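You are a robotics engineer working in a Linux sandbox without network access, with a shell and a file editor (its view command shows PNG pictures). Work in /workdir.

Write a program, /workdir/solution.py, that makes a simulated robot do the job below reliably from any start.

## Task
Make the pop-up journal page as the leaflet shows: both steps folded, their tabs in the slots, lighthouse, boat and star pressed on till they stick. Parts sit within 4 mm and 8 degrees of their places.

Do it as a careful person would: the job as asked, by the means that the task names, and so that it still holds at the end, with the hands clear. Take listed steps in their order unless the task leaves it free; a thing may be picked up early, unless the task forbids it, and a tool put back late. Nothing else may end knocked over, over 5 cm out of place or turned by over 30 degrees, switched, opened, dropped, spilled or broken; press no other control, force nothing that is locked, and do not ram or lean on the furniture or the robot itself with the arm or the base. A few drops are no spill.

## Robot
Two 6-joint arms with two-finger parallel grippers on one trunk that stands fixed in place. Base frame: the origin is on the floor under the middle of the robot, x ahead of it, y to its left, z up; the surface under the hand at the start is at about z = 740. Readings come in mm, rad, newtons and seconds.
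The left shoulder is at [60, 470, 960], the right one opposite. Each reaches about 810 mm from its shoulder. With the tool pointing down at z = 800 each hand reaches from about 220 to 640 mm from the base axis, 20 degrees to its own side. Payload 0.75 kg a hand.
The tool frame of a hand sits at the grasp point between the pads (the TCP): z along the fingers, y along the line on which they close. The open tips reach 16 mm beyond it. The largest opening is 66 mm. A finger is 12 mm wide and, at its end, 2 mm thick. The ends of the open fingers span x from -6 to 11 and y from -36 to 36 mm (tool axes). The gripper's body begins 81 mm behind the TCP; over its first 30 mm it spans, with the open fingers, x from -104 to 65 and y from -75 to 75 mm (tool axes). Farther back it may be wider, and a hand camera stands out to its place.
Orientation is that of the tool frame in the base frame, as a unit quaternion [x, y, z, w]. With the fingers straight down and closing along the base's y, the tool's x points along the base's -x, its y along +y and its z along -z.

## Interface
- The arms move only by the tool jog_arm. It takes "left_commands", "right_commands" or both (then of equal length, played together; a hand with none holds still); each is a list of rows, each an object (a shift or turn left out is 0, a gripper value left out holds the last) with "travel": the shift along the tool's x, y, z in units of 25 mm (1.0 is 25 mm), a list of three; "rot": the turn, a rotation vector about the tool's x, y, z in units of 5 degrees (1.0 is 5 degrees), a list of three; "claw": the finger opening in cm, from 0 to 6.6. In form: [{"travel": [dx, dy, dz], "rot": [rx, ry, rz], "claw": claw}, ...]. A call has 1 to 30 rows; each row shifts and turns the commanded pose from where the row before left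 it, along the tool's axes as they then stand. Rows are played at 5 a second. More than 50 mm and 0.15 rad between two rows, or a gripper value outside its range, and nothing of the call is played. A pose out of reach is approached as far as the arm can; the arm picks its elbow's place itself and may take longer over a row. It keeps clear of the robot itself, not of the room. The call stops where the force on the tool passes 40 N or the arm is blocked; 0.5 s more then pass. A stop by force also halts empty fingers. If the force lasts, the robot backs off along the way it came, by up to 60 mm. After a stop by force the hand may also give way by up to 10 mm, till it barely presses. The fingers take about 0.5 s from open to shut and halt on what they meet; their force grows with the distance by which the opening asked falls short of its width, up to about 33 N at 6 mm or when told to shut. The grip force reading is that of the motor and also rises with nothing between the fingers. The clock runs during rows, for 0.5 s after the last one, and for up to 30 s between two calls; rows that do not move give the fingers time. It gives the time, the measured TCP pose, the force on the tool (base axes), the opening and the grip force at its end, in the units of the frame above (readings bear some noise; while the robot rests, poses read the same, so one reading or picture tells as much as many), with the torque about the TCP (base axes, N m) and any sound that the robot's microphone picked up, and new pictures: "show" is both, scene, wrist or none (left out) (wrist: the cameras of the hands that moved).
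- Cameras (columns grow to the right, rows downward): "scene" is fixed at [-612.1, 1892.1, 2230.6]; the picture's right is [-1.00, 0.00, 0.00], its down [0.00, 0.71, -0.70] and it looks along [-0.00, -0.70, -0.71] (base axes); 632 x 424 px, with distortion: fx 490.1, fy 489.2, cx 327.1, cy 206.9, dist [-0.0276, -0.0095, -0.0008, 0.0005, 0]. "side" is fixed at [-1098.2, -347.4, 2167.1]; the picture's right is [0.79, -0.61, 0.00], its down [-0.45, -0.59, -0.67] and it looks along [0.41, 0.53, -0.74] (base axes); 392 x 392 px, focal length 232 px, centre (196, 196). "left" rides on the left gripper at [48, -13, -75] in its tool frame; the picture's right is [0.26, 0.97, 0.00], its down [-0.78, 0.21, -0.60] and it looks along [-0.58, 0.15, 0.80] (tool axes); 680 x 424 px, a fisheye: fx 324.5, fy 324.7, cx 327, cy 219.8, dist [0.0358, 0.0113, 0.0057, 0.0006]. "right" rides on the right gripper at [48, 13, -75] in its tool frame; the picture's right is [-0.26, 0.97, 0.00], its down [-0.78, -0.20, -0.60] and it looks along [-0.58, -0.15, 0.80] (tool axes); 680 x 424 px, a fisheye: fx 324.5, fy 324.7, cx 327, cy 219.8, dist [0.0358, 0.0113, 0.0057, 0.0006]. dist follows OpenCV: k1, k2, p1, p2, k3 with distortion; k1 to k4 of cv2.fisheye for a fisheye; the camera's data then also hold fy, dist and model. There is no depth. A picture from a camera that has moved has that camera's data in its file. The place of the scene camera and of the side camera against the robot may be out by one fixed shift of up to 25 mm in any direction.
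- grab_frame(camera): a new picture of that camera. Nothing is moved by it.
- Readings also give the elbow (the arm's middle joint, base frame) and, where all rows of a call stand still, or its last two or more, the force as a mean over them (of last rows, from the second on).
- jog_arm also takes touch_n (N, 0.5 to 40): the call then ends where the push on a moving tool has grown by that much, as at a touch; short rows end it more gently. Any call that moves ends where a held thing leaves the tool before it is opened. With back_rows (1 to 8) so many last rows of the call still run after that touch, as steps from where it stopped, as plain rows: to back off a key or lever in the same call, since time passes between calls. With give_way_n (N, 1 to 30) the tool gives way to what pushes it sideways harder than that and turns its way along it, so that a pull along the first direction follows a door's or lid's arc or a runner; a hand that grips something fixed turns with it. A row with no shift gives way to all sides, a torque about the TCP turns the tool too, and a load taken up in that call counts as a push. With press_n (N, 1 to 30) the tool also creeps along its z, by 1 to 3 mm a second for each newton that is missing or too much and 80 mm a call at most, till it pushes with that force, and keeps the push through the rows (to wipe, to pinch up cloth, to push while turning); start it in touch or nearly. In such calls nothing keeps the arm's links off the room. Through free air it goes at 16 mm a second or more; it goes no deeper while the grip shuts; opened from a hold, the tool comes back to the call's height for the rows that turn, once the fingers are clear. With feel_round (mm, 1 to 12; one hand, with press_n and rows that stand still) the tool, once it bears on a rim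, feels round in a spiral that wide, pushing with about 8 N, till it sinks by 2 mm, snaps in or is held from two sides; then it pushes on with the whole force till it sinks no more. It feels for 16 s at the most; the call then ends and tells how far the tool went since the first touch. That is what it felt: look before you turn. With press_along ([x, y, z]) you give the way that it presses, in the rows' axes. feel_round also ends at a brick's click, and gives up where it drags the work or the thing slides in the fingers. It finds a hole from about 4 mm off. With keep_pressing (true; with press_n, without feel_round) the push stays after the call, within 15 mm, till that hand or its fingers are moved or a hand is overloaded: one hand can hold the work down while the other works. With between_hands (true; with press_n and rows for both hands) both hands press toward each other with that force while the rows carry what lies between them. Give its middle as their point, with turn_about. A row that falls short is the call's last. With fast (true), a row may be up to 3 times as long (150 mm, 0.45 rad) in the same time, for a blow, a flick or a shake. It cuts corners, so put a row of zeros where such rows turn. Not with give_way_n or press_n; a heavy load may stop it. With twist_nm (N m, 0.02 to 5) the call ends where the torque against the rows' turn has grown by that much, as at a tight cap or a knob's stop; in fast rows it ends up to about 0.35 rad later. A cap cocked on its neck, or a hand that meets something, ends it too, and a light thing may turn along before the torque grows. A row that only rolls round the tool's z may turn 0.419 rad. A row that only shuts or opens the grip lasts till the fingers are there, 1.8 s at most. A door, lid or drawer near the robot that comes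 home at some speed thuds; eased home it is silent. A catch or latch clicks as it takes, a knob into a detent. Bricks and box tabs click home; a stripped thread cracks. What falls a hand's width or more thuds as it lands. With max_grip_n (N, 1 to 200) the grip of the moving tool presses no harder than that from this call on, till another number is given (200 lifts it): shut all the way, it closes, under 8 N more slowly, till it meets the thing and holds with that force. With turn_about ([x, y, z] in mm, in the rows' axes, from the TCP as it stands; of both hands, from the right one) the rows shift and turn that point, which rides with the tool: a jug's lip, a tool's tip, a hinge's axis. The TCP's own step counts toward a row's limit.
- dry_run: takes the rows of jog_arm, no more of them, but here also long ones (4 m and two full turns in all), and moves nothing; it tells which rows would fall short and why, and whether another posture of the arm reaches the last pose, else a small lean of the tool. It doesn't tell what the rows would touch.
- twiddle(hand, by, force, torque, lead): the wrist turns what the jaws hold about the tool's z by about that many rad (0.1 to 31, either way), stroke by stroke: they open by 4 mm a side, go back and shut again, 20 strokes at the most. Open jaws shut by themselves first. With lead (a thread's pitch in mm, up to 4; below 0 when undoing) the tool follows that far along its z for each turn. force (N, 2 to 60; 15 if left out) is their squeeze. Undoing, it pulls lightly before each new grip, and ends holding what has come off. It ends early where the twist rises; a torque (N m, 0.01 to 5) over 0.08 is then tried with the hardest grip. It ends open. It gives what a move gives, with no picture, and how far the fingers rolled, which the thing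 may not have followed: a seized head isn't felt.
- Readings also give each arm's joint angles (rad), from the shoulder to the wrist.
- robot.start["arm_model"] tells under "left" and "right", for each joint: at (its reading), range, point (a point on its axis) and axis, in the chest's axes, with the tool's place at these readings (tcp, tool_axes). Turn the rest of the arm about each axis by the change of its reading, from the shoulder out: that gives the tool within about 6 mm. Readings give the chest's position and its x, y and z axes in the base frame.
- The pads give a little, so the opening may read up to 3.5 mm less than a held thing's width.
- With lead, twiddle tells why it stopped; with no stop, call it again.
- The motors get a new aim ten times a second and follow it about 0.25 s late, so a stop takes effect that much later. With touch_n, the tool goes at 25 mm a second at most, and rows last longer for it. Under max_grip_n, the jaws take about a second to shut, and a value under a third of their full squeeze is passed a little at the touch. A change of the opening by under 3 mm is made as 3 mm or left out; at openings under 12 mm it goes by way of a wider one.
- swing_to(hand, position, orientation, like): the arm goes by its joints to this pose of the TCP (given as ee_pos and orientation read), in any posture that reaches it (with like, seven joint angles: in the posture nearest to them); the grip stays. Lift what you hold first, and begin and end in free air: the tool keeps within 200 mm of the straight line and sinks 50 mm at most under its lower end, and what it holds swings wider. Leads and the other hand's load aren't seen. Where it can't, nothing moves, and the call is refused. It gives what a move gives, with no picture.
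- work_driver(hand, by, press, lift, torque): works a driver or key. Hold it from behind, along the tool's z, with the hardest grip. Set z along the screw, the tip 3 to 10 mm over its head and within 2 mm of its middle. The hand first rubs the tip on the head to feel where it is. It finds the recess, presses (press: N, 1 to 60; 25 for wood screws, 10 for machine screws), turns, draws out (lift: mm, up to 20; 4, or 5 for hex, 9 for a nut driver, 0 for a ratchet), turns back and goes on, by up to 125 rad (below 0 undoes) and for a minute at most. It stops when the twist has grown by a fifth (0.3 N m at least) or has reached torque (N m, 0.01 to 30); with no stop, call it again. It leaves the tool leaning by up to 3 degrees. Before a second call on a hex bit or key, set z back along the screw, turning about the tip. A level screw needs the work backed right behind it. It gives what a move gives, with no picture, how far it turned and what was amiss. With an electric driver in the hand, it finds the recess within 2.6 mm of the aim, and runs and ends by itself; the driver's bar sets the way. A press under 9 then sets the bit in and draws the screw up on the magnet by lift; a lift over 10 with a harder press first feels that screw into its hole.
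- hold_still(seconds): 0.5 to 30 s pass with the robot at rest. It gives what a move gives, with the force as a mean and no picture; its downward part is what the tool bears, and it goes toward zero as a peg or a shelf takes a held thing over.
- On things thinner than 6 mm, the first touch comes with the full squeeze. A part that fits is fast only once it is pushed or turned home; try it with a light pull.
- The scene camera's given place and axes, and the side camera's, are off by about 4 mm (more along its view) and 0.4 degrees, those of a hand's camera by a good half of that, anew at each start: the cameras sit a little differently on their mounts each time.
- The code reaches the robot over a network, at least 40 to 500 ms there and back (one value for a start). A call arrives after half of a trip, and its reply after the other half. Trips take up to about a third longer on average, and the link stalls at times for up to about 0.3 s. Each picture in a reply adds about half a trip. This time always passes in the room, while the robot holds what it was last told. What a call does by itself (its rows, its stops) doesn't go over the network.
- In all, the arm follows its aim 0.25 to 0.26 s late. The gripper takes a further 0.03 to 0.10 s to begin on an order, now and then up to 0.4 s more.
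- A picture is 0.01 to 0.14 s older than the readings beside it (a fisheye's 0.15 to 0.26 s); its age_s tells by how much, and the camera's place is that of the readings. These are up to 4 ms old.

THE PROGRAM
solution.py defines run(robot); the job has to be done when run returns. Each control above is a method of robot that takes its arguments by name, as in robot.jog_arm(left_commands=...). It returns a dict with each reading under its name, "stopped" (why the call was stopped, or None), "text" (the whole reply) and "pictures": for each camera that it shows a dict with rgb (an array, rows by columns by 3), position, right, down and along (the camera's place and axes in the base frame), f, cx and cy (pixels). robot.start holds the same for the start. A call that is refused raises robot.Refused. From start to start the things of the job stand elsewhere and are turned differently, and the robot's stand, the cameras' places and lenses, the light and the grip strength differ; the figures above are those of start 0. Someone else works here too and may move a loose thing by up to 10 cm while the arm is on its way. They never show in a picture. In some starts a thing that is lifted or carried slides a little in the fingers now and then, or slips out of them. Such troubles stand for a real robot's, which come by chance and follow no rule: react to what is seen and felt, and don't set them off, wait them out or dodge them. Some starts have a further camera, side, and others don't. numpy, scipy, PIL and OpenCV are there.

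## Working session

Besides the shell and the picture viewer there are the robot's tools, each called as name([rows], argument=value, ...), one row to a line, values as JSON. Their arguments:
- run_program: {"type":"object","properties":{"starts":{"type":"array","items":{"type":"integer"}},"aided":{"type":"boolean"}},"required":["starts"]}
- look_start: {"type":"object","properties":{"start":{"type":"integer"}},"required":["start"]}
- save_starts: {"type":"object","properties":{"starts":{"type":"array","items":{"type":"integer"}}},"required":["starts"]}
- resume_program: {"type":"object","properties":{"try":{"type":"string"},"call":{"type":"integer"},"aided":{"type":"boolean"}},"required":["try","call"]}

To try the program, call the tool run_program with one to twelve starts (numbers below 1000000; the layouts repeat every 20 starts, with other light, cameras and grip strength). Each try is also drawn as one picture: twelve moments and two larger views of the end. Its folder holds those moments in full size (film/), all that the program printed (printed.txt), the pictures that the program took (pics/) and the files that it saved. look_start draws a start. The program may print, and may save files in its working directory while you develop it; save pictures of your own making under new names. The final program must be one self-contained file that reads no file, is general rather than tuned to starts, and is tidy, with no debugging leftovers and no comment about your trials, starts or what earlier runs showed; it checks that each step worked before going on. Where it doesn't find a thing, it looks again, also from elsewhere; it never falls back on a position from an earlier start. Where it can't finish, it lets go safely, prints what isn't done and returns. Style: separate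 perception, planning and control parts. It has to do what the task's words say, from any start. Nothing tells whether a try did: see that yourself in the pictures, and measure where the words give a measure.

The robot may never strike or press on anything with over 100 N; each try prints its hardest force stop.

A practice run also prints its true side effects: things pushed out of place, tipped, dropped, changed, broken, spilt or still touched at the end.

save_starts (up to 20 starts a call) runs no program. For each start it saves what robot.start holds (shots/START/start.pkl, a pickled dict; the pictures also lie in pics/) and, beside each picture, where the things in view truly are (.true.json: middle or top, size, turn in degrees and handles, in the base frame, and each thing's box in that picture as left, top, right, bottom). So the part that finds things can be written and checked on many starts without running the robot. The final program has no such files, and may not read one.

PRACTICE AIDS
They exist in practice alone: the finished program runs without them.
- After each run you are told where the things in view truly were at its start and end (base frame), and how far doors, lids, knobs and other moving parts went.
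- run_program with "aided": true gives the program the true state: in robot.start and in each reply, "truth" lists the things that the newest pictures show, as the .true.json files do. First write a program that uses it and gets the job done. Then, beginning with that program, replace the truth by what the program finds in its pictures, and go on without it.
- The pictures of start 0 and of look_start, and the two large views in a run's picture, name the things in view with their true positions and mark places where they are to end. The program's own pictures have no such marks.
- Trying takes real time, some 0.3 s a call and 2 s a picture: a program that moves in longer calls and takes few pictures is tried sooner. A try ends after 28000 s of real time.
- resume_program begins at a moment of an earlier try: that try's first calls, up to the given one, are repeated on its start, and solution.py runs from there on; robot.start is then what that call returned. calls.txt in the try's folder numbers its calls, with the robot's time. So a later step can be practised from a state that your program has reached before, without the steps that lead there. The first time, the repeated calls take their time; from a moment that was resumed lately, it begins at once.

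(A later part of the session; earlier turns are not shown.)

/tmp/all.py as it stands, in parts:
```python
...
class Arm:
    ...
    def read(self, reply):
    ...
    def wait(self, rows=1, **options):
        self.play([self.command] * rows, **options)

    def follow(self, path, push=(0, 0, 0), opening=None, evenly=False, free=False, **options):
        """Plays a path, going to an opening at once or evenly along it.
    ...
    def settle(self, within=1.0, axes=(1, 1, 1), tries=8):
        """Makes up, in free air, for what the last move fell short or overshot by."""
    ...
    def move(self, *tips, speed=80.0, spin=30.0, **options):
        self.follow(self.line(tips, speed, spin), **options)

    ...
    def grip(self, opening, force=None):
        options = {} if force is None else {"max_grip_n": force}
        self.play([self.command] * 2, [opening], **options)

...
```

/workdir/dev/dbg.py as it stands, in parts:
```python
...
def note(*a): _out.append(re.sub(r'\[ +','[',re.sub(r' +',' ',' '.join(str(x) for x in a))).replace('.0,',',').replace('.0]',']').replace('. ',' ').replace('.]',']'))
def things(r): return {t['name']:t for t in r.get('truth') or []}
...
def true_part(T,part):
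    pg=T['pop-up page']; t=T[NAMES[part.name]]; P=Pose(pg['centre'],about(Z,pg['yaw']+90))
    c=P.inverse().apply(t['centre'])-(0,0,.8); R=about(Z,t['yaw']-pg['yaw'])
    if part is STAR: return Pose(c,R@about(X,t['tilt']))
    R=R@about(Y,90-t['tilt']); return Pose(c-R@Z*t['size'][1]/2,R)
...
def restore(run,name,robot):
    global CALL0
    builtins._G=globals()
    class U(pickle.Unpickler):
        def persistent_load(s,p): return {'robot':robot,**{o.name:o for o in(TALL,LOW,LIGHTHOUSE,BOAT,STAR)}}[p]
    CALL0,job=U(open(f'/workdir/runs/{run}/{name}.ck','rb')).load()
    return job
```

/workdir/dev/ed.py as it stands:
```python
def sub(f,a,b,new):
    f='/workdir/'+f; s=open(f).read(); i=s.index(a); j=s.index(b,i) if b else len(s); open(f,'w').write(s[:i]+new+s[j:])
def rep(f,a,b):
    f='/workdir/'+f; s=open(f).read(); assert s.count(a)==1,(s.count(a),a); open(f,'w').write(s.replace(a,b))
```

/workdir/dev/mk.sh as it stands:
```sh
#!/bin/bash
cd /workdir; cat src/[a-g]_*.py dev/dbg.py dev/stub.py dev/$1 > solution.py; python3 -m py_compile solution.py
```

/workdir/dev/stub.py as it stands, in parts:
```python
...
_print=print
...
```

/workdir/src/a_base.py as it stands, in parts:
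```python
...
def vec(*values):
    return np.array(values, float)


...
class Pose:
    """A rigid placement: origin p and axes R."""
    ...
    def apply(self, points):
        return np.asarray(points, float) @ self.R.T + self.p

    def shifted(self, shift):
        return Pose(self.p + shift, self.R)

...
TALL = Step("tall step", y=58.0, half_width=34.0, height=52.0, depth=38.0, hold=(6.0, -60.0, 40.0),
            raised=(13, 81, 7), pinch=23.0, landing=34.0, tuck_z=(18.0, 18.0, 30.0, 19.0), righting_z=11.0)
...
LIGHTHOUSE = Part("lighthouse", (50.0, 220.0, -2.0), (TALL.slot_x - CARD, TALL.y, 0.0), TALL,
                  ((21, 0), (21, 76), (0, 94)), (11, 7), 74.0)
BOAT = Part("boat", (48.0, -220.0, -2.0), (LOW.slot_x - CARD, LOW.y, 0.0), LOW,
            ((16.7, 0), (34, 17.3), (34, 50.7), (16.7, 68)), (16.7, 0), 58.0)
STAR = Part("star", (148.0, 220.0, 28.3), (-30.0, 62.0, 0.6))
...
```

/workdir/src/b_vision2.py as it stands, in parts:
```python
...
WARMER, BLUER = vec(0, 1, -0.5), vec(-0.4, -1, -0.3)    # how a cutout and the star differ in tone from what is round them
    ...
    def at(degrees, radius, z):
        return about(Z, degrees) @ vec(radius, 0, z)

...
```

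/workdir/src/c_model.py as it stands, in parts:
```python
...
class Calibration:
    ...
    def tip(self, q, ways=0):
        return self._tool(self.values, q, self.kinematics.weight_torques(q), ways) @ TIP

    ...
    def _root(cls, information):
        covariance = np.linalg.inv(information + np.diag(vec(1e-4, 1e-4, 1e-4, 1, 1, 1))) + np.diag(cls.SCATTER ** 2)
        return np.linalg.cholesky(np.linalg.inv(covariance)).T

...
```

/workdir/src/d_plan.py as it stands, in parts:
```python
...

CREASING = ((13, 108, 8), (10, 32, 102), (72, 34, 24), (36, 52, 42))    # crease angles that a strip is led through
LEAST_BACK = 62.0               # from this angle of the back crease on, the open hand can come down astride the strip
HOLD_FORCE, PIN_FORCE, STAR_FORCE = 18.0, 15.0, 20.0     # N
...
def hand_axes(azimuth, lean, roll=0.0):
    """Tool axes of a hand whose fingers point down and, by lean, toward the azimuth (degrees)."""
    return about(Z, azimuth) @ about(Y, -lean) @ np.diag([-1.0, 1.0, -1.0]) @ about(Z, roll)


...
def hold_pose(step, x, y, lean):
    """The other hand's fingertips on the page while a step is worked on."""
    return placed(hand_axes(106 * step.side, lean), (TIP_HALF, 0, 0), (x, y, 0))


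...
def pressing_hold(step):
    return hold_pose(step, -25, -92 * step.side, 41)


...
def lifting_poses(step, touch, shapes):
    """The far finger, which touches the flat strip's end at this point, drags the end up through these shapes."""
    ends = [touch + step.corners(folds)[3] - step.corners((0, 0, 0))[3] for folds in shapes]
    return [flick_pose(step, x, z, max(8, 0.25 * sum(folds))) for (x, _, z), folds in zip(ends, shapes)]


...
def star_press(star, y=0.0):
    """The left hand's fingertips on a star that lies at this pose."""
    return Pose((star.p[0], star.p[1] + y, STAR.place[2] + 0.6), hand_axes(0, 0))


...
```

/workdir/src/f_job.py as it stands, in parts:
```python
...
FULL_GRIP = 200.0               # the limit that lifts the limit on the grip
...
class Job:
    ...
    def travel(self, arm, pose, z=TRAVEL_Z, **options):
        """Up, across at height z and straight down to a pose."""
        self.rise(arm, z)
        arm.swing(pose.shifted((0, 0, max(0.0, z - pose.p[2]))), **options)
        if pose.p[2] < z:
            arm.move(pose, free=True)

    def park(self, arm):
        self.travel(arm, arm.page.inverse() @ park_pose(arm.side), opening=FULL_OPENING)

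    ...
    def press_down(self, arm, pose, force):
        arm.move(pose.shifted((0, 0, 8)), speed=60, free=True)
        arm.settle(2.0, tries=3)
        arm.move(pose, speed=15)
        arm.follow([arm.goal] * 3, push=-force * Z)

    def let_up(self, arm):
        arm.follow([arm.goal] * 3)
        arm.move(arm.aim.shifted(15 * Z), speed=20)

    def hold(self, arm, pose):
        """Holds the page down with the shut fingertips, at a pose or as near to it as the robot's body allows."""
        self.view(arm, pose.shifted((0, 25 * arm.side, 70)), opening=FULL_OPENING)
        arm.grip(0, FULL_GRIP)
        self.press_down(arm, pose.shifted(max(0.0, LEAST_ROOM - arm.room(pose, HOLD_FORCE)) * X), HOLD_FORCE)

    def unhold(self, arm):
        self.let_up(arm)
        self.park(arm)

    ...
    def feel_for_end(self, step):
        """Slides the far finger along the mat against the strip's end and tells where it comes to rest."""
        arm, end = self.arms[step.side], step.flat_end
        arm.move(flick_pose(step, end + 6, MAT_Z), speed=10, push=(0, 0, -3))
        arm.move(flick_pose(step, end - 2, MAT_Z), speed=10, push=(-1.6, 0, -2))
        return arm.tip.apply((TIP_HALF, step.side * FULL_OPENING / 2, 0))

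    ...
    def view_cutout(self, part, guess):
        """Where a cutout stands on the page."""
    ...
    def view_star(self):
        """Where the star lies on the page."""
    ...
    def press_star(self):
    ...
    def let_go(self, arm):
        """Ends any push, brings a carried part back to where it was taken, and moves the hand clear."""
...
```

```bash
cd /workdir && ls runs | tail -20; ls runs/066_start33; tail -30 runs/066_start33/printed.txt; cat runs/066_start33/notes.txt | tail -40
```

```text
063_start44
063_start52
063_start67
063_start75
063_start81
064_start33
065_start12
065_start17
065_start18
065_start33
065_start44
065_start52
065_start67
065_start75
066_start17
066_start18
066_start29
066_start33
066_start67
066_start75
calls.txt
film
film.png
fold.low.ck
fold.tall.ck
latch.low.ck
latch.tall.ck
lay_star.star.ck
make_room.low.ck
make_room.tall.ck
mount_cutout.boat.ck
mount_cutout.lighthouse.ck
notes.txt
p005.png
p007.png
p009.png
p011.png
p015.png
p017.png
p019.png
p021.png
p026.png
p034.png
p065.png
p073.png
p088.png
p097.png
p105.png
p137.png
p151.png
p160.png
p174.png
p179.png
p190.png
p193.png
p202.png
p228.png
p233.png
p245.png
p249.png
p260.png
p263.png
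p271.png
p298.png
p303.png
p319.png
p321.png
p325.png
p329.png
p331.png
p342.png
p345.png
p348.png
p366.png
p393.png
pics
pics.pkl
press_cutout.boat.ck
press_cutout.lighthouse.ck
press_star.star.ck
printed.txt
push_over.low.ck
push_over.tall.ck
raise_strip.low.ck
raise_strip.tall.ck
solution.py
stand_cutout.boat.ck
stand_cutout.lighthouse.ck
take_star.star.ck
The lighthouse sits 1.1 mm and 0.3 degrees off its place.
The boat sits 0.7 mm and 0.4 degrees off its place.
The star sits 1.0 mm and 0.9 degrees off its place.
The page is done.
 look 116 39 page moved [-1.1 3.4 0 ] [-0.2]
SEE view_star star [-29.7 61 0.6] -1.0 sh 0.84 err [0.4 -0.5 -0.6] -0.0
#367 press_star:465 l [-29 59 59] m [0.5 0.4 -2.6] w 0.0 g20 pg355,-12,-1 [-30.1 61.5 1.2] yaw -1.0 tilt 0
#368 press_down:86 l [-32 62 4] m [-1.8 1.1 -4.7] w 0.0 g20 pg355,-12,-1 [-30.1 61.5 1.2] yaw -1.0 tilt 0
#369 press_down:87 l [-31 61 7] m [-0.8 -0.3 -2.6] w 0.0 g20 pg355,-12,-1 [-30.1 61.5 1.2] yaw -1.0 tilt 0
#370 press_down:87 l [-30 61 7] m [-0.5 -0.3 -2.4] w 0.0 g20 pg355,-12,-1 [-30.1 61.5 1.2] yaw -1.0 tilt 0
#371 press_down:88 l [-30 62 1] m [-0.4 1.1 -0.5] w 0.0 g20 pg355,-12,-1 [-30.1 60.5 0.2] yaw -1.0 tilt 0
#372 press_down:89 l [-30 62 0] m [-0.2 1.3 -0.7] w 0.0 g21 pg355,-12,-1 [-30.1 60.5 0.2] yaw -1.0 tilt 0
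#373 press_star:468 l [-30 62 1] m [-0.1 1.3 -0.6] w 0.0 g20 pg355,-12,-1 [-30.1 60.5 0.2] yaw -1.0 tilt 0
#374 let_up:92 l [-30 62 1] m [-0.6 1.1 -0.5] w 0.0 g20 pg355,-12,-1 [-30.1 60.5 0.2] yaw -1.0 tilt 0
#375 let_up:93 l [-27 58 16] m [2.6 -3.4 0.2] w 0.0 g20 pg355,-12,-1 [-30.1 60.5 1.2] yaw -1.0 tilt 0
#376 press_down:86 l [-30 75 6] m [-0.5 -1.4 -2.8] w 0.0 g21 pg355,-12,-1 [-30.1 60.5 1.2] yaw -1.0 tilt 0
#377 press_down:87 l [-31 75 6] m [-1.4 -1.1 -3.4] w 0.0 g20 pg355,-12,-1 [-30.1 60.5 1.2] yaw -1.0 tilt 0
#378 press_down:87 l [-31 77 7] m [-0.8 0.8 -2.1] w 0.0 g20 pg355,-12,-1 [-30.1 60.5 1.2] yaw -1.0 tilt 0
#379 press_down:88 l [-29 77 1] m [0.5 0.5 -0.5] w 0.0 g21 pg355,-12,-1 [-30.1 60.5 0.2] yaw -1.0 tilt 0
#380 press_down:89 l [-29 77 1] m [0.8 0.8 -0.7] w 0.0 g20 pg355,-12,-1 [-30.1 60.5 0.2] yaw -1.0 tilt 0
#381 press_star:468 l [-29 77 1] m [0.8 0.8 -0.7] w 0.0 g20 pg355,-12,-1 [-30.1 60.5 0.2] yaw -1.0 tilt 0
#382 let_up:92 l [-29 77 1] m [0.5 0.6 -0.5] w 0.0 g20 pg355,-12,-1 [-30.1 60.5 0.2] yaw -1.0 tilt 0
#383 let_up:93 l [-28 75 14] m [1.8 -1.2 -1.9] w 0.0 g21 pg355,-12,-1 [-30.1 61.5 1.2] yaw -1.0 tilt 0
#384 press_down:86 l [-29 47 8] m [0.4 0.5 -1.2] w 0.0 g20 pg355,-12,-1 [-30.1 61.5 1.2] yaw -1.0 tilt 0
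#385 press_down:88 l [-29 45 1] m [0.8 -0.8 -0.4] w 0.0 g20 pg355,-12,-1 [-30.1 61.5 0.2] yaw -1.0 tilt 0
#386 press_down:89 l [-29 45 1] m [1.2 -0.7 -0.6] w 0.0 g20 pg355,-12,-1 [-30.1 61.5 0.2] yaw -1.0 tilt 0
#387 press_star:468 l [-29 45 1] m [1.2 -0.6 -0.6] w 0.0 g20 pg355,-12,-1 [-30.1 61.5 0.2] yaw -1.0 tilt 0
#388 let_up:92 l [-29 45 1] m [0.7 -0.7 -0.4] w 0.0 g21 pg355,-12,-1 [-30.1 61.5 0.2] yaw -1.0 tilt 0
#389 let_up:93 l [-29 45 14] m [0.4 -0.8 -2.2] w 0.0 g21 pg354,-12,-1 [-29.1 61.5 1.2] yaw -1.0 tilt 0
#390 view_star:457 l [-30 45 116] m [-0.7 -0.6 -3.9] w 0.0 g20 pg354,-12,-1 [-29.1 61.5 1.2] yaw -1.0 tilt 0
#391 view_star:457 l [-31 62 117] m [-0.6 0.4 -3.2] w 65.8 g0 pg354,-12,-1 [-29.1 61.5 1.2] yaw -1.0 tilt 0
#392 view_star:457 l [-30 62 60] m [0 0.1 -1.4] w 65.8 g0 pg354,-12,-1 [-29.1 61.5 1.2] yaw -1.0 tilt 0
#393 view_star:457 l [-30 62 60] m [-0 0.3 -1.7] w 65.8 g0 pg354,-12,-1 [-29.1 61.5 1.2] yaw -1.0 tilt 0
 look 122 43 page moved [-0.3 0.5 0 ] [-0]
SEE view_star star [-29.7 61 0.5] -0.9 sh 0.84 err [-0.6 -0.5 -0.7] 0.1
PRINT The star sits 1.0 mm and 0.9 degrees off its place.
PRINT The page is done.
#394 let_go:481 l [-29 62 58] m [0.9 0.9 -2.7] w 65.8 g0 pg354,-12,-1 [-29.1 61.5 1.2] yaw -1.0 tilt 0
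#395 let_go:485 l [-29 63 58] m [0.8 1.1 -2.9] w 65.8 g0 pg354,-12,-1 [-29.1 61.5 1.2] yaw -1.0 tilt 0
#396 let_go:486 l [-28 61 161] m [1.3 -0.9 -3.8] w 65.8 g0 pg354,-12,-1 [-29.1 61.5 1.2] yaw -1.0 tilt 0
#397 let_go:486 l [22 325 249] m [-0 -0.7 -1.1] w 65.8 g0 pg354,-12,-1 [-29.1 61.5 1.2] yaw -1.0 tilt 0
#398 let_go:481 r [34 -336 255] m [0.4 -0.1 4.8] w 66.1 g0 pg354,-12,-1 [-29.1 61.5 1.2] yaw -1.0 tilt 0
#399 let_go:485 r [34 -336 255] m [0.3 -0.2 4.7] w 66.1 g0 pg354,-12,-1 [-29.1 61.5 1.2] yaw -1.0 tilt 0
#400 let_go:486 r [34 -336 255] m [0.3 -0.3 4.7] w 66.1 g0 pg354,-12,-1 [-29.1 61.5 1.2] yaw -1.0 tilt 0
```

```bash
cd /workdir && cat src/[a-g]_*.py | awk 'length>120{print NR": "$0}'; for s in 33 67 17 29 18 75; do grep "checkpoint press_star" runs/066_start$s/notes.txt; done; sed -n 1,5p runs/066_start33/calls.txt; ls dev; ls start0 start0/pics
```

```text
448: WARMER, BLUER = vec(0, 1, -0.5), vec(-0.4, -1, -0.3)    # how a cutout and the star differ in tone from what is round them
461:     """How much more of the tint there is left of each line than right of it; with no tint, how much the sides differ."""
734:         mean, prior, root = self.values, np.linalg.cholesky(np.linalg.inv(self.covariance)).T, self._root(fit.information)
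905:     return [Pose(at.p * (1, 1, 0) + (x, y, 175), hand_axes(0, 0)) for x, y in ((-70, 0), (-70, 70), (-70, -70), (10, 0))]
1399:         poses = lifting_poses(step, self.feel_for_end(step), [(0, 0, 0), (2, 4, 4), (3, 10, 7), (6, 21, 11), (9, 33, 14)])
checkpoint press_star.star 362
checkpoint press_star.star 342
checkpoint press_star.star 386
checkpoint press_star.star 395
checkpoint press_star.star 343
checkpoint press_star.star 364
1 1.2 s swing_to
2 2.0 s swing_to
3 3.8 s jog_arm
4 5.9 s jog_arm
5 6.7 s jog_arm
a1.py
a2.py
a3.pkl
a3.py
a4.py
a5.py
c.sh
c1.py
c2.py
coll.py
dbg.py
e1.py
e10.py
e11.py
e12.py
e13.py
e14.py
e15.py
e16.py
e17.py
e18.py
e19.py
e2.py
e20.py
e21.py
e22.py
e3.py
e4.py
e5.py
e6.py
e7.py
e8.py
e9.py
ed.py
f.sh
f1.py
f2.py
f3.py
fit0.py
g1.py
g2.py
g3.py
g4.py
g5.py
g6.py
g7.py
geo.py
h1.py
kin.py
kin0.py
lg.py
lib.py
lib0.py
m1.py
m2.pkl
m2.py
mk.sh
mont.py
n.sh
plot.py
r.sh
s.sh
stub.py
t.sh
t1.py
t10.py
t11.py
t12.py
t13.py
t14.py
t15.py
t16.py
t17.py
t18.py
t2.py
t3.py
t4.py
t5.py
t6.py
t7.py
t8.py
t9.py
u.sh
v.sh
views.py
w.sh
x.sh
start0:
pics

start0/pics:
000_left.json
000_left.png
000_right.json
000_right.png
000_scene.json
000_scene.png
000_side.json
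000_side.png
```

```bash
cd /workdir && cat > /tmp/e.py <<'EOF'
exec(open('/workdir/dev/ed.py').read())
rep('src/b_vision2.py','''WARMER, BLUER = vec(0, 1, -0.5), vec(-0.4, -1, -0.3)    # how a cutout and the star differ in tone from what is round them
''','''WARMER, BLUER = vec(0, 1, -0.5), vec(-0.4, -1, -0.3)    # how a cutout's and the star's tone differ from their ground's
''')
rep('src/b_vision2.py','''"""How much more of the tint there is left of each line than right of it; with no tint, how much the sides differ."""''','''"""How much more of the tint there is left of each line than right of it; with no tint, how much they differ."""''')
rep('src/c_model.py','''        mean, prior, root = self.values, np.linalg.cholesky(np.linalg.inv(self.covariance)).T, self._root(fit.information)
''','''        mean, prior = self.values, np.linalg.cholesky(np.linalg.inv(self.covariance)).T
        root = self._root(fit.information)
''')
rep('src/d_plan.py','''    return [Pose(at.p * (1, 1, 0) + (x, y, 175), hand_axes(0, 0)) for x, y in ((-70, 0), (-70, 70), (-70, -70), (10, 0))]
''','''    return [Pose(at.p * (1, 1, 0) + (x, y, 175), hand_axes(0, 0))
            for x, y in ((-70, 0), (-70, 70), (-70, -70), (10, 0))]
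''')
rep('src/f_job.py','''        poses = lifting_poses(step, self.feel_for_end(step), [(0, 0, 0), (2, 4, 4), (3, 10, 7), (6, 21, 11), (9, 33, 14)])
''','''        poses = lifting_poses(step, self.feel_for_end(step), LIFTING)
''')
rep('src/d_plan.py','''CREASING = ((13, 108, 8), (10, 32, 102), (72, 34, 24), (36, 52, 42))    # crease angles that a strip is led through
''','''# The angles of the creases that a strip is led through as it is lifted, and as it is creased.
LIFTING = ((0, 0, 0), (2, 4, 4), (3, 10, 7), (6, 21, 11), (9, 33, 14))
CREASING = ((13, 108, 8), (10, 32, 102), (72, 34, 24), (36, 52, 42))
''')
EOF
python3 /tmp/e.py; cat src/[a-g]_*.py | awk 'length>120{print NR": "$0}'
cat > dev/g8.py <<'EOF'
def moved(arm,part,p0):
    T=things(arm.reply); return np.linalg.norm(true_part(T,part).apply(part.middle)-p0)
def body(robot):
    job=restore(RUN,'press_star.star',robot); WATCH[0]=STAR
    job.press_star()
    for a in job.arms.values(): job.let_go(a)
    # star: drag it with the fingertips while the other hand holds the page
    arm=job.arms[1]
    job.hold(arm.partner,pressing_hold(TALL))
    star=job.view_star(); arm.grip(0,FULL_GRIP)
    p0=true_part(things(arm.reply),STAR).p
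    job.press_down(arm,star_press(star,-8),6); t0=arm.tip.p; out=[]
    for f in (1,2,3,4,6,8,10):
        arm.follow([arm.goal]*4,push=vec(0,f,-6)); arm.wait(2)
        d=moved(arm,STAR,p0); out.append('%dN:tip%.0f,part%.0f'%(f,(arm.tip.p-t0)[1],d))
        if d>3.5 or (arm.tip.p-t0)[1]>20: break
    note('STICK star',*out); _print('STICK star',*out)
    job.let_up(arm); job.park(arm); job.unhold(arm.partner)
    for part in (LIGHTHOUSE,BOAT):
        st=part.step; arm=job.arms[st.side]; WATCH[0]=part; s=st.side
        c=job.view_cutout(part,Pose(part.place))
        hw,top=(21,76) if part is LIGHTHOUSE else (34,50.7)
        z=st.height+6; p0=true_part(things(arm.reply),part).apply(part.middle)
        touch=Pose(c.apply((0,s*(hw+2.3+0.42*(top-z)),z)),hand_axes(0,0))
        job.travel(arm,touch.shifted((0,12*s,25)),z=125,opening=0)
        job.hold(arm.partner,hold_pose(st,part.place[0],-104*s,41))
        arm.move(touch.shifted(6*s*Y),speed=30,free=True); arm.settle()
        arm.move(touch,speed=8); out=[]
        for f in (0.5,1,1.5,2,3,4,6,9):
            arm.follow([arm.goal]*4,push=-f*s*Y); arm.wait(2)
            d=moved(arm,part,p0); pg=things(arm.reply)['pop-up page']
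            out.append('%.1fN:tip%.0f,part%.0f,yaw%d'%(f,(touch.p-arm.tip.p)[1]*s,d,pg['yaw']+90))
            if d>3.5 or (touch.p-arm.tip.p)[1]*s>14: break
        note('STICK',part.name,*out); _print('STICK',part.name,*out)
        arm.follow([arm.goal]*3); arm.move(touch.shifted((0,20*s,0)),speed=20); job.park(arm); job.unhold(arm.partner)
EOF
(echo "RUN='066_start33'"; cat dev/g8.py) > dev/g9.py; dev/mk.sh g9.py
```

```text
(no output)
```

resume_program(try="066_start33", call=362, aided=true)

```text
start 33: the program ran to its end; ended at 969 s after 156 calls; force stops 0; side effects: none; picture: runs/067_start33/film.png
truly, at the start (base frame, mm): gummed lighthouse cutout middle [402.0, 200.0, 796.0], turned -90.0 degrees; gummed boat cutout middle [400.0, -240.0, 783.0], turned -90.0 degrees; gummed paper star middle [500.0, 200.0, 779.0], turned -90.0 degrees; pop-up page middle [352.0, -20.0, 750.0], turned -90.0 degrees; pop-up page tall step back middle [448.0, 38.0, 750.0], turned to 0.1 degrees (shut 90.0, open 0.0); pop-up page tall step top middle [493.0, 38.0, 750.0], turned to 0.0 degrees (shut 90.0, open 0.0); pop-up page low step back middle [441.0, -72.0, 750.0], turned to 0.1 degrees (shut 90.0, open 0.0); pop-up project board middle [430.0, -20.0, 759.0], turned -90.0 degrees; pop-up page tall step face middle [538.0, 38.0, 750.0], turned to 0.0 degrees (shut 90.0, open 0.0); pop-up page low step top middle [486.0, -72.0, 750.0], turned to 0.0 degrees (shut 90.0, open 0.0); pop-up page low step face middle [531.0, -72.0, 750.0], turned to 0.0 degrees (shut 90.0, open 0.0); pop-up leaflet middle [712.0, -14.0, 873.0], turned -91.0 degrees
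truly, at the end (base frame, mm): gummed lighthouse cutout middle [332.0, 43.0, 753.0], turned -88.0 degrees; gummed boat cutout middle [336.0, -55.0, 752.0], turned -92.0 degrees; gummed paper star middle [331.0, 51.0, 751.0], turned -92.0 degrees; pop-up page tall step top middle [412.0, 46.0, 802.0], turned to 89.1 degrees (shut 90.0, open 0.0); pop-up page tall step face middle [393.0, 46.0, 777.0], turned to 91.4 degrees (shut 90.0, open 0.0); pop-up page tall step back middle [431.0, 45.0, 776.0], turned to 89.5 degrees (shut 90.0, open 0.0); pop-up page low step top middle [403.0, -64.0, 788.0], turned to 92.0 degrees (shut 90.0, open 0.0); pop-up page low step face middle [377.0, -64.0, 769.0], turned to 89.4 degrees (shut 90.0, open 0.0); pop-up page low step back middle [429.0, -65.0, 769.0], turned to 88.0 degrees (shut 90.0, open 0.0); cotton cloth middle [598.0, 519.0, 759.0], its own corners [[670.0, 631.0, 755.0], [573.0, 595.0, 741.0], [464.0, 587.0, 741.0], [644.0, 413.0, 741.0]], 31% lying open; pop-up page middle [359.0, -11.0, 750.0], turned -92.0 degrees; pop-up project board middle [433.0, -19.0, 759.0], turned -90.0 degrees
truly, parts that move: pop-up page tall step back turns from 90 (shut) to 0 (open) degrees: 0.1 at the start, 0 to 133.5 on the way, 89.5 at the end; pop-up page tall step top turns from 90 (shut) to 0 (open) degrees: 0 at the start, 0 to 113.8 on the way, 89.1 at the end; pop-up page low step back turns from 90 (shut) to 0 (open) degrees: 0.1 at the start, 0 to 89.1 on the way, 88 at the end; pop-up page tall step face turns from 90 (shut) to 0 (open) degrees: 0 at the start, 0 to 97.7 on the way, 91.4 at the end; pop-up page low step top turns from 90 (shut) to 0 (open) degrees: 0 at the start, 0 to 110.9 on the way, 92 at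 the end; pop-up page low step face turns from 90 (shut) to 0 (open) degrees: 0 at the start, 0 to 97.1 on the way, 89.4 at the end
The star sits 1.0 mm and 0.9 degrees off its place.
STICK star 1N:tip0,part1 2N:tip0,part1 3N:tip0,part1 4N:tip0,part0 6N:tip1,part0 8N:tip5,part0 10N:tip6,part0
STICK lighthouse 0.5N:tip0,part1,yaw-1 1.0N:tip0,part1,yaw-1 1.5N:tip0,part1,yaw-1 2.0N:tip0,part1,yaw-1 3.0N:tip0,part1,yaw-1 4.0N:tip0,part0,yaw-2 6.0N:tip24,part75,yaw-2
STICK boat 0.5N:tip1,part0,yaw-2 1.0N:tip1,part1,yaw-2 1.5N:tip1,part1,yaw-2 2.0N:tip7,part6,yaw-2
```

```bash
cd /workdir && grep -H "STICK" runs/*/notes.txt | sed 's/runs\///; s/\/notes.txt//' | awk '{n=NF; printf "%s %s %s ... %s %s\n",$1,$2,$3,$(n-1),$n}'; ls pics | head -50; cat dev/g7.py | head -60
```

```text
063_start18:STICK lighthouse plain ... 4.0N:tip3,part0,yaw2 6.0N:tip21,part78,yaw2
063_start18:STICK boat plain ... 6.0N:tip4,part0,yaw2 9.0N:tip26,part58,yaw2
063_start29:STICK lighthouse plain ... 2.0N:tip4,part2,yaw0 3.0N:tip8,part5,yaw0
063_start29:STICK boat plain ... 2.0N:tip1,part0,yaw0 3.0N:tip10,part9,yaw0
063_start44:STICK lighthouse plain ... 1.5N:tip5,part3,yaw0 2.0N:tip6,part4,yaw0
063_start44:STICK boat plain ... 3.0N:tip2,part1,yaw0 4.0N:tip14,part11,yaw0
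063_start75:STICK lighthouse extra ... 3.0N:tip1,part0,yaw1 4.0N:tip9,part5,yaw1
063_start75:STICK boat extra ... 3.0N:tip1,part0,yaw1 4.0N:tip13,part53,yaw1
063_start81:STICK lighthouse extra ... 3.0N:tip5,part3,yaw-1 4.0N:tip9,part5,yaw-1
063_start81:STICK boat extra ... 4.0N:tip2,part1,yaw-2 6.0N:tip17,part54,yaw-2
067_start33:STICK star 1N:tip0,part1 ... 8N:tip5,part0 10N:tip6,part0
067_start33:STICK lighthouse 0.5N:tip0,part1,yaw-1 ... 4.0N:tip0,part0,yaw-2 6.0N:tip24,part75,yaw-2
067_start33:STICK boat 0.5N:tip1,part0,yaw-2 ... 1.5N:tip1,part1,yaw-2 2.0N:tip7,part6,yaw-2
a.png
b.png
leaf.png
_grip=Arm.grip
def grip(a,opening,force=None):
    _grip(a,opening,force)
    if where().startswith('press_cutout') and opening>50 and os.environ.get('NO') is None and SNAP[0]: SNAP[0]-=1; a.snap()
Arm.grip=grip
SNAP=[0]
def body(robot):
    job=Job(robot); job.calibrate()
    try: rest(job,0)
    except Trouble as e:
        print('Stopped',e)
        for a in job.arms.values(): job.let_go(a)
        return
    print('The page is done.')
```

```bash
cd /workdir && grep -n -A60 "STICK lighthouse" runs/067_start33/notes.txt | cut -c1-190 | head -80
```

```text
129:STICK lighthouse 0.5N:tip0,part1,yaw-1 1.0N:tip0,part1,yaw-1 1.5N:tip0,part1,yaw-1 2.0N:tip0,part1,yaw-1 3.0N:tip0,part1,yaw-1 4.0N:tip0,part0,yaw-2 6.0N:tip24,part75,yaw-2
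130-#476 l [30 80 59] m [-2 -8 1.4] w 0.0 g20 pg358,-10,-2 [17 56.3 2.2] yaw 4.0 tilt 180 [90 89 92]
131-#477 l [29 108 56] m [-2.2 -0.4 -2.3] w 0.0 g20 pg358,-10,-1 [18 56 2.2] yaw 3.0 tilt 180 [90 89 92]
132-#478 l [28 109 164] m [-3.7 1.3 -0.9] w 0.0 g21 pg358,-10,-1 [18 56 2.2] yaw 3.0 tilt 180 [90 89 92]
133-#479 l [20 321 248] m [1.4 -1.6 -1.8] w 66.1 g0 pg358,-10,-1 [18 56 2.2] yaw 3.0 tilt 180 [90 89 92]
134-#480 let_up:92 r [33 -98 4] m [3.2 2.2 0.6] w 0.0 g18 pg358,-10,-1 [18 56 2.2] yaw 3.0 tilt 180 [90 89 92]
135-#481 let_up:93 r [29 -99 17] m [0 1.5 -1.2] w 0.0 g19 pg358,-10,-1 [18 56 2.2] yaw 3.0 tilt 180 [90 89 92]
136-#482 unhold:103 r [30 -97 166] m [0.7 3.6 1 ] w 0.0 g19 pg358,-10,-1 [18 56 2.2] yaw 3.0 tilt 180 [90 89 92]
137-#483 unhold:103 r [35 -337 255] m [2.1 2 5 ] w 65.8 g0 pg358,-10,-1 [18 56 2.2] yaw 3.0 tilt 180 [90 89 92]
138-#484 view_cutout:325 r [-50 -52 113] m [-1.3 0.3 -1.5] w 65.8 g0 pg358,-10,-1 [16.3 -51.7 0.2] yaw 0.0 tilt 89 [88 92 89]
139-#485 view_cutout:325 r [-50 -52 103] m [-1.5 0.2 -2.2] w 65.8 g0 pg358,-10,-1 [16.3 -51.7 0.2] yaw 0.0 tilt 89 [88 92 89]
140-#486 view_cutout:325 r [-50 -52 103] m [-1.6 0.1 -2.4] w 65.8 g0 pg358,-10,-1 [16.3 -51.7 0.2] yaw 0.0 tilt 89 [88 92 89]
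141- look 165 79 page moved [1.1 1.1 0 ] [0.2]
142-SEE view_cutout boat [17.4 -52 34 ] 0.1 sh 1.0 err [0.5 -0.3 -0.2] 0.1
143-#487 r [-51 -52 122] m [-0.7 0.4 -2.6] w 65.8 g0 pg358,-10,-1 [16.3 -51.7 0.2] yaw 0.0 tilt 89 [88 92 89]
144-#488 r [20 -106 126] m [2.7 -2.8 0.9] w 0.0 g20 pg358,-10,-1 [16.3 -51.7 0.2] yaw 0.0 tilt 89 [88 92 89]
145-#489 r [21 -106 71] m [3.2 -2.6 2.2] w 0.0 g20 pg358,-10,-1 [16.3 -51.7 0.2] yaw 0.0 tilt 89 [88 92 89]
146-#490 hold:97 l [17 127 163] m [1.7 1.7 -2 ] w 66.1 g0 pg358,-10,-1 [16.3 -51.7 0.2] yaw 0.0 tilt 89 [88 92 89]
147-#491 hold:97 l [17 126 72] m [1.5 0.1 -1.6] w 66.1 g0 pg358,-10,-1 [16.3 -51.7 0.2] yaw 0.0 tilt 89 [88 92 89]
148-#492 hold:97 l [17 126 71] m [1.4 0.1 -1.8] w 66.1 g0 pg358,-10,-1 [16.3 -51.7 0.2] yaw 0.0 tilt 89 [88 92 89]
149- look 158 75 page moved [1.2 0.7 0.1] [-0.2]
150-#493 hold:98 l [15 125 71] m [1.6 0.2 -2.4] w 0.0 g20 pg358,-10,-1 [16.3 -51.7 0.2] yaw 0.0 tilt 89 [88 92 89]
151- room left [15 100 3] 146.0
152-#494 press_down:86 l [15 101 9] m [-0.5 0.3 -2.2] w 0.0 g21 pg358,-10,-1 [16.3 -51.7 0.2] yaw 0.0 tilt 89 [88 92 89]
153-#495 press_down:87 l [15 102 8] m [-0.7 1.8 -3.5] w 0.0 g20 pg358,-10,-1 [16.3 -51.7 0.2] yaw 0.0 tilt 89 [88 92 89]
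154-#496 press_down:87 l [16 101 10] m [0.3 0.1 -1.6] w 0.0 g20 pg358,-10,-1 [16.3 -51.7 0.2] yaw 0.0 tilt 89 [88 92 89]
155-#497 press_down:88 l [16 99 4] m [1.1 -1.7 0.9] w 0.0 g20 pg358,-10,-1 [16.3 -51.7 0.2] yaw 0.0 tilt 89 [88 92 89]
156-#498 press_down:89 l [17 98 3] m [2.1 -2.2 0 ] w 0.0 g21 pg358,-10,-1 [16.3 -51.7 0.2] yaw 0.0 tilt 89 [88 92 89]
157-#499 r [17 -97 45] m [-1 0.5 1 ] w 0.0 g20 pg358,-10,-1 [16.3 -52.7 0.2] yaw 0.0 tilt 89 [88 92 89]
158-#500 r [16 -96 43] m [-2.1 1.5 -0.8] w 0.0 g20 pg358,-10,-2 [17.2 -52.4 0.2] yaw 0.0 tilt 89 [88 92 89]
159-#501 r [18 -97 43] m [0.2 -0.1 -1.1] w 0.0 g20 pg358,-10,-2 [17.2 -52.4 0.2] yaw 0.0 tilt 89 [88 92 89]
160-#502 r [17 -92 43] m [-0.4 -0.8 -0.5] w 0.0 g20 pg359,-10,-2 [16.2 -52.4 0.2] yaw 0.0 tilt 89 [88 92 89]
161-#503 r [17 -90 43] m [-0.4 1.1 -0.5] w 0.0 g20 pg359,-11,-2 [16.2 -51.4 0.2] yaw 0.0 tilt 89 [88 92 89]
162-#504 r [17 -90 43] m [-0.3 1 -0.5] w 0.0 g21 pg359,-11,-2 [16.2 -51.4 0.2] yaw 0.0 tilt 89 [88 92 89]
163-#505 r [17 -90 43] m [-0.2 1 -0.5] w 0.0 g20 pg359,-11,-2 [17.2 -51.4 0.2] yaw 0.0 tilt 89 [88 92 89]
164-#506 r [18 -90 43] m [-0.1 1 -0.6] w 0.0 g20 pg359,-11,-2 [17.2 -51.4 0.2] yaw 0.0 tilt 89 [88 92 89]
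165-#507 r [18 -90 43] m [-0.1 1 -0.6] w 0.0 g20 pg359,-11,-2 [17.2 -51.4 0.2] yaw 0.0 tilt 89 [88 92 89]
166-#508 r [18 -90 43] m [-0 1 -0.6] w 0.0 g20 pg359,-11,-2 [17.2 -51.4 0.2] yaw 0.0 tilt 89 [88 92 89]
167-#509 r [16 -84 43] m [-1.8 7.3 -1.1] w 0.0 g20 pg359,-11,-2 [17.2 -45.4 0.2] yaw 0.0 tilt 91 [88 92 89]
168-#510 r [16 -84 43] m [-1.9 7.4 -1.1] w 0.0 g20 pg359,-11,-2 [17.2 -45.4 0.2] yaw 0.0 tilt 91 [88 92 89]
169-STICK boat 0.5N:tip1,part0,yaw-2 1.0N:tip1,part1,yaw-2 1.5N:tip1,part1,yaw-2 2.0N:tip7,part6,yaw-2
170-#511 r [15 -85 43] m [-2.6 6.1 -1.1] w 0.0 g21 pg359,-11,-2 [11.6 -44.8 1.2] yaw 0.0 tilt 180 [88 92 89]
171-#512 r [16 -111 43] m [-1.7 0.3 -0.8] w 0.0 g20 pg359,-11,-2 [11.6 -44.8 1.2] yaw 0.0 tilt 180 [88 92 89]
172-#513 r [18 -110 164] m [0.7 0.9 -1.1] w 0.0 g20 pg359,-11,-2 [12.5 -44.8 1.2] yaw 0.0 tilt 180 [88 92 89]
173-#514 r [31 -338 254] m [0.6 2 3.7] w 65.8 g0 pg359,-11,-2 [12.5 -44.8 1.2] yaw 0.0 tilt 180 [88 92 89]
174-#515 let_up:92 l [18 97 4] m [2.3 -3.1 0.9] w 0.0 g21 pg359,-11,-2 [12.5 -44.8 1.2] yaw 0.0 tilt 180 [88 92 89]
175-#516 let_up:93 l [13 100 14] m [-1.9 -0 -4.6] w 0.0 g21 pg359,-11,-2 [12.5 -44.8 1.2] yaw 0.0 tilt 180 [88 92 89]
176-#517 unhold:103 l [12 101 159] m [-3.6 0.6 -6.1] w 0.0 g21 pg359,-11,-2 [12.5 -44.8 1.2] yaw 0.0 tilt 180 [88 92 89]
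177-#518 unhold:103 l [17 320 248] m [0.7 -2.7 -1.5] w 66.1 g0 pg359,-11,-2 [12.5 -44.8 1.2] yaw 0.0 tilt 180 [88 92 89]
```

```bash
cd /workdir && cat src/[a-g]_*.py > solution.py && python3 -m py_compile solution.py && rm -rf old/src7 && cp -r src old/src7 && (python3 -m pyflakes solution.py 2>/dev/null; true) && grep -n -i "truth\|open(\|pickle" solution.py; wc solution.py
```

```text
 1763  9632 81024 solution.py
```

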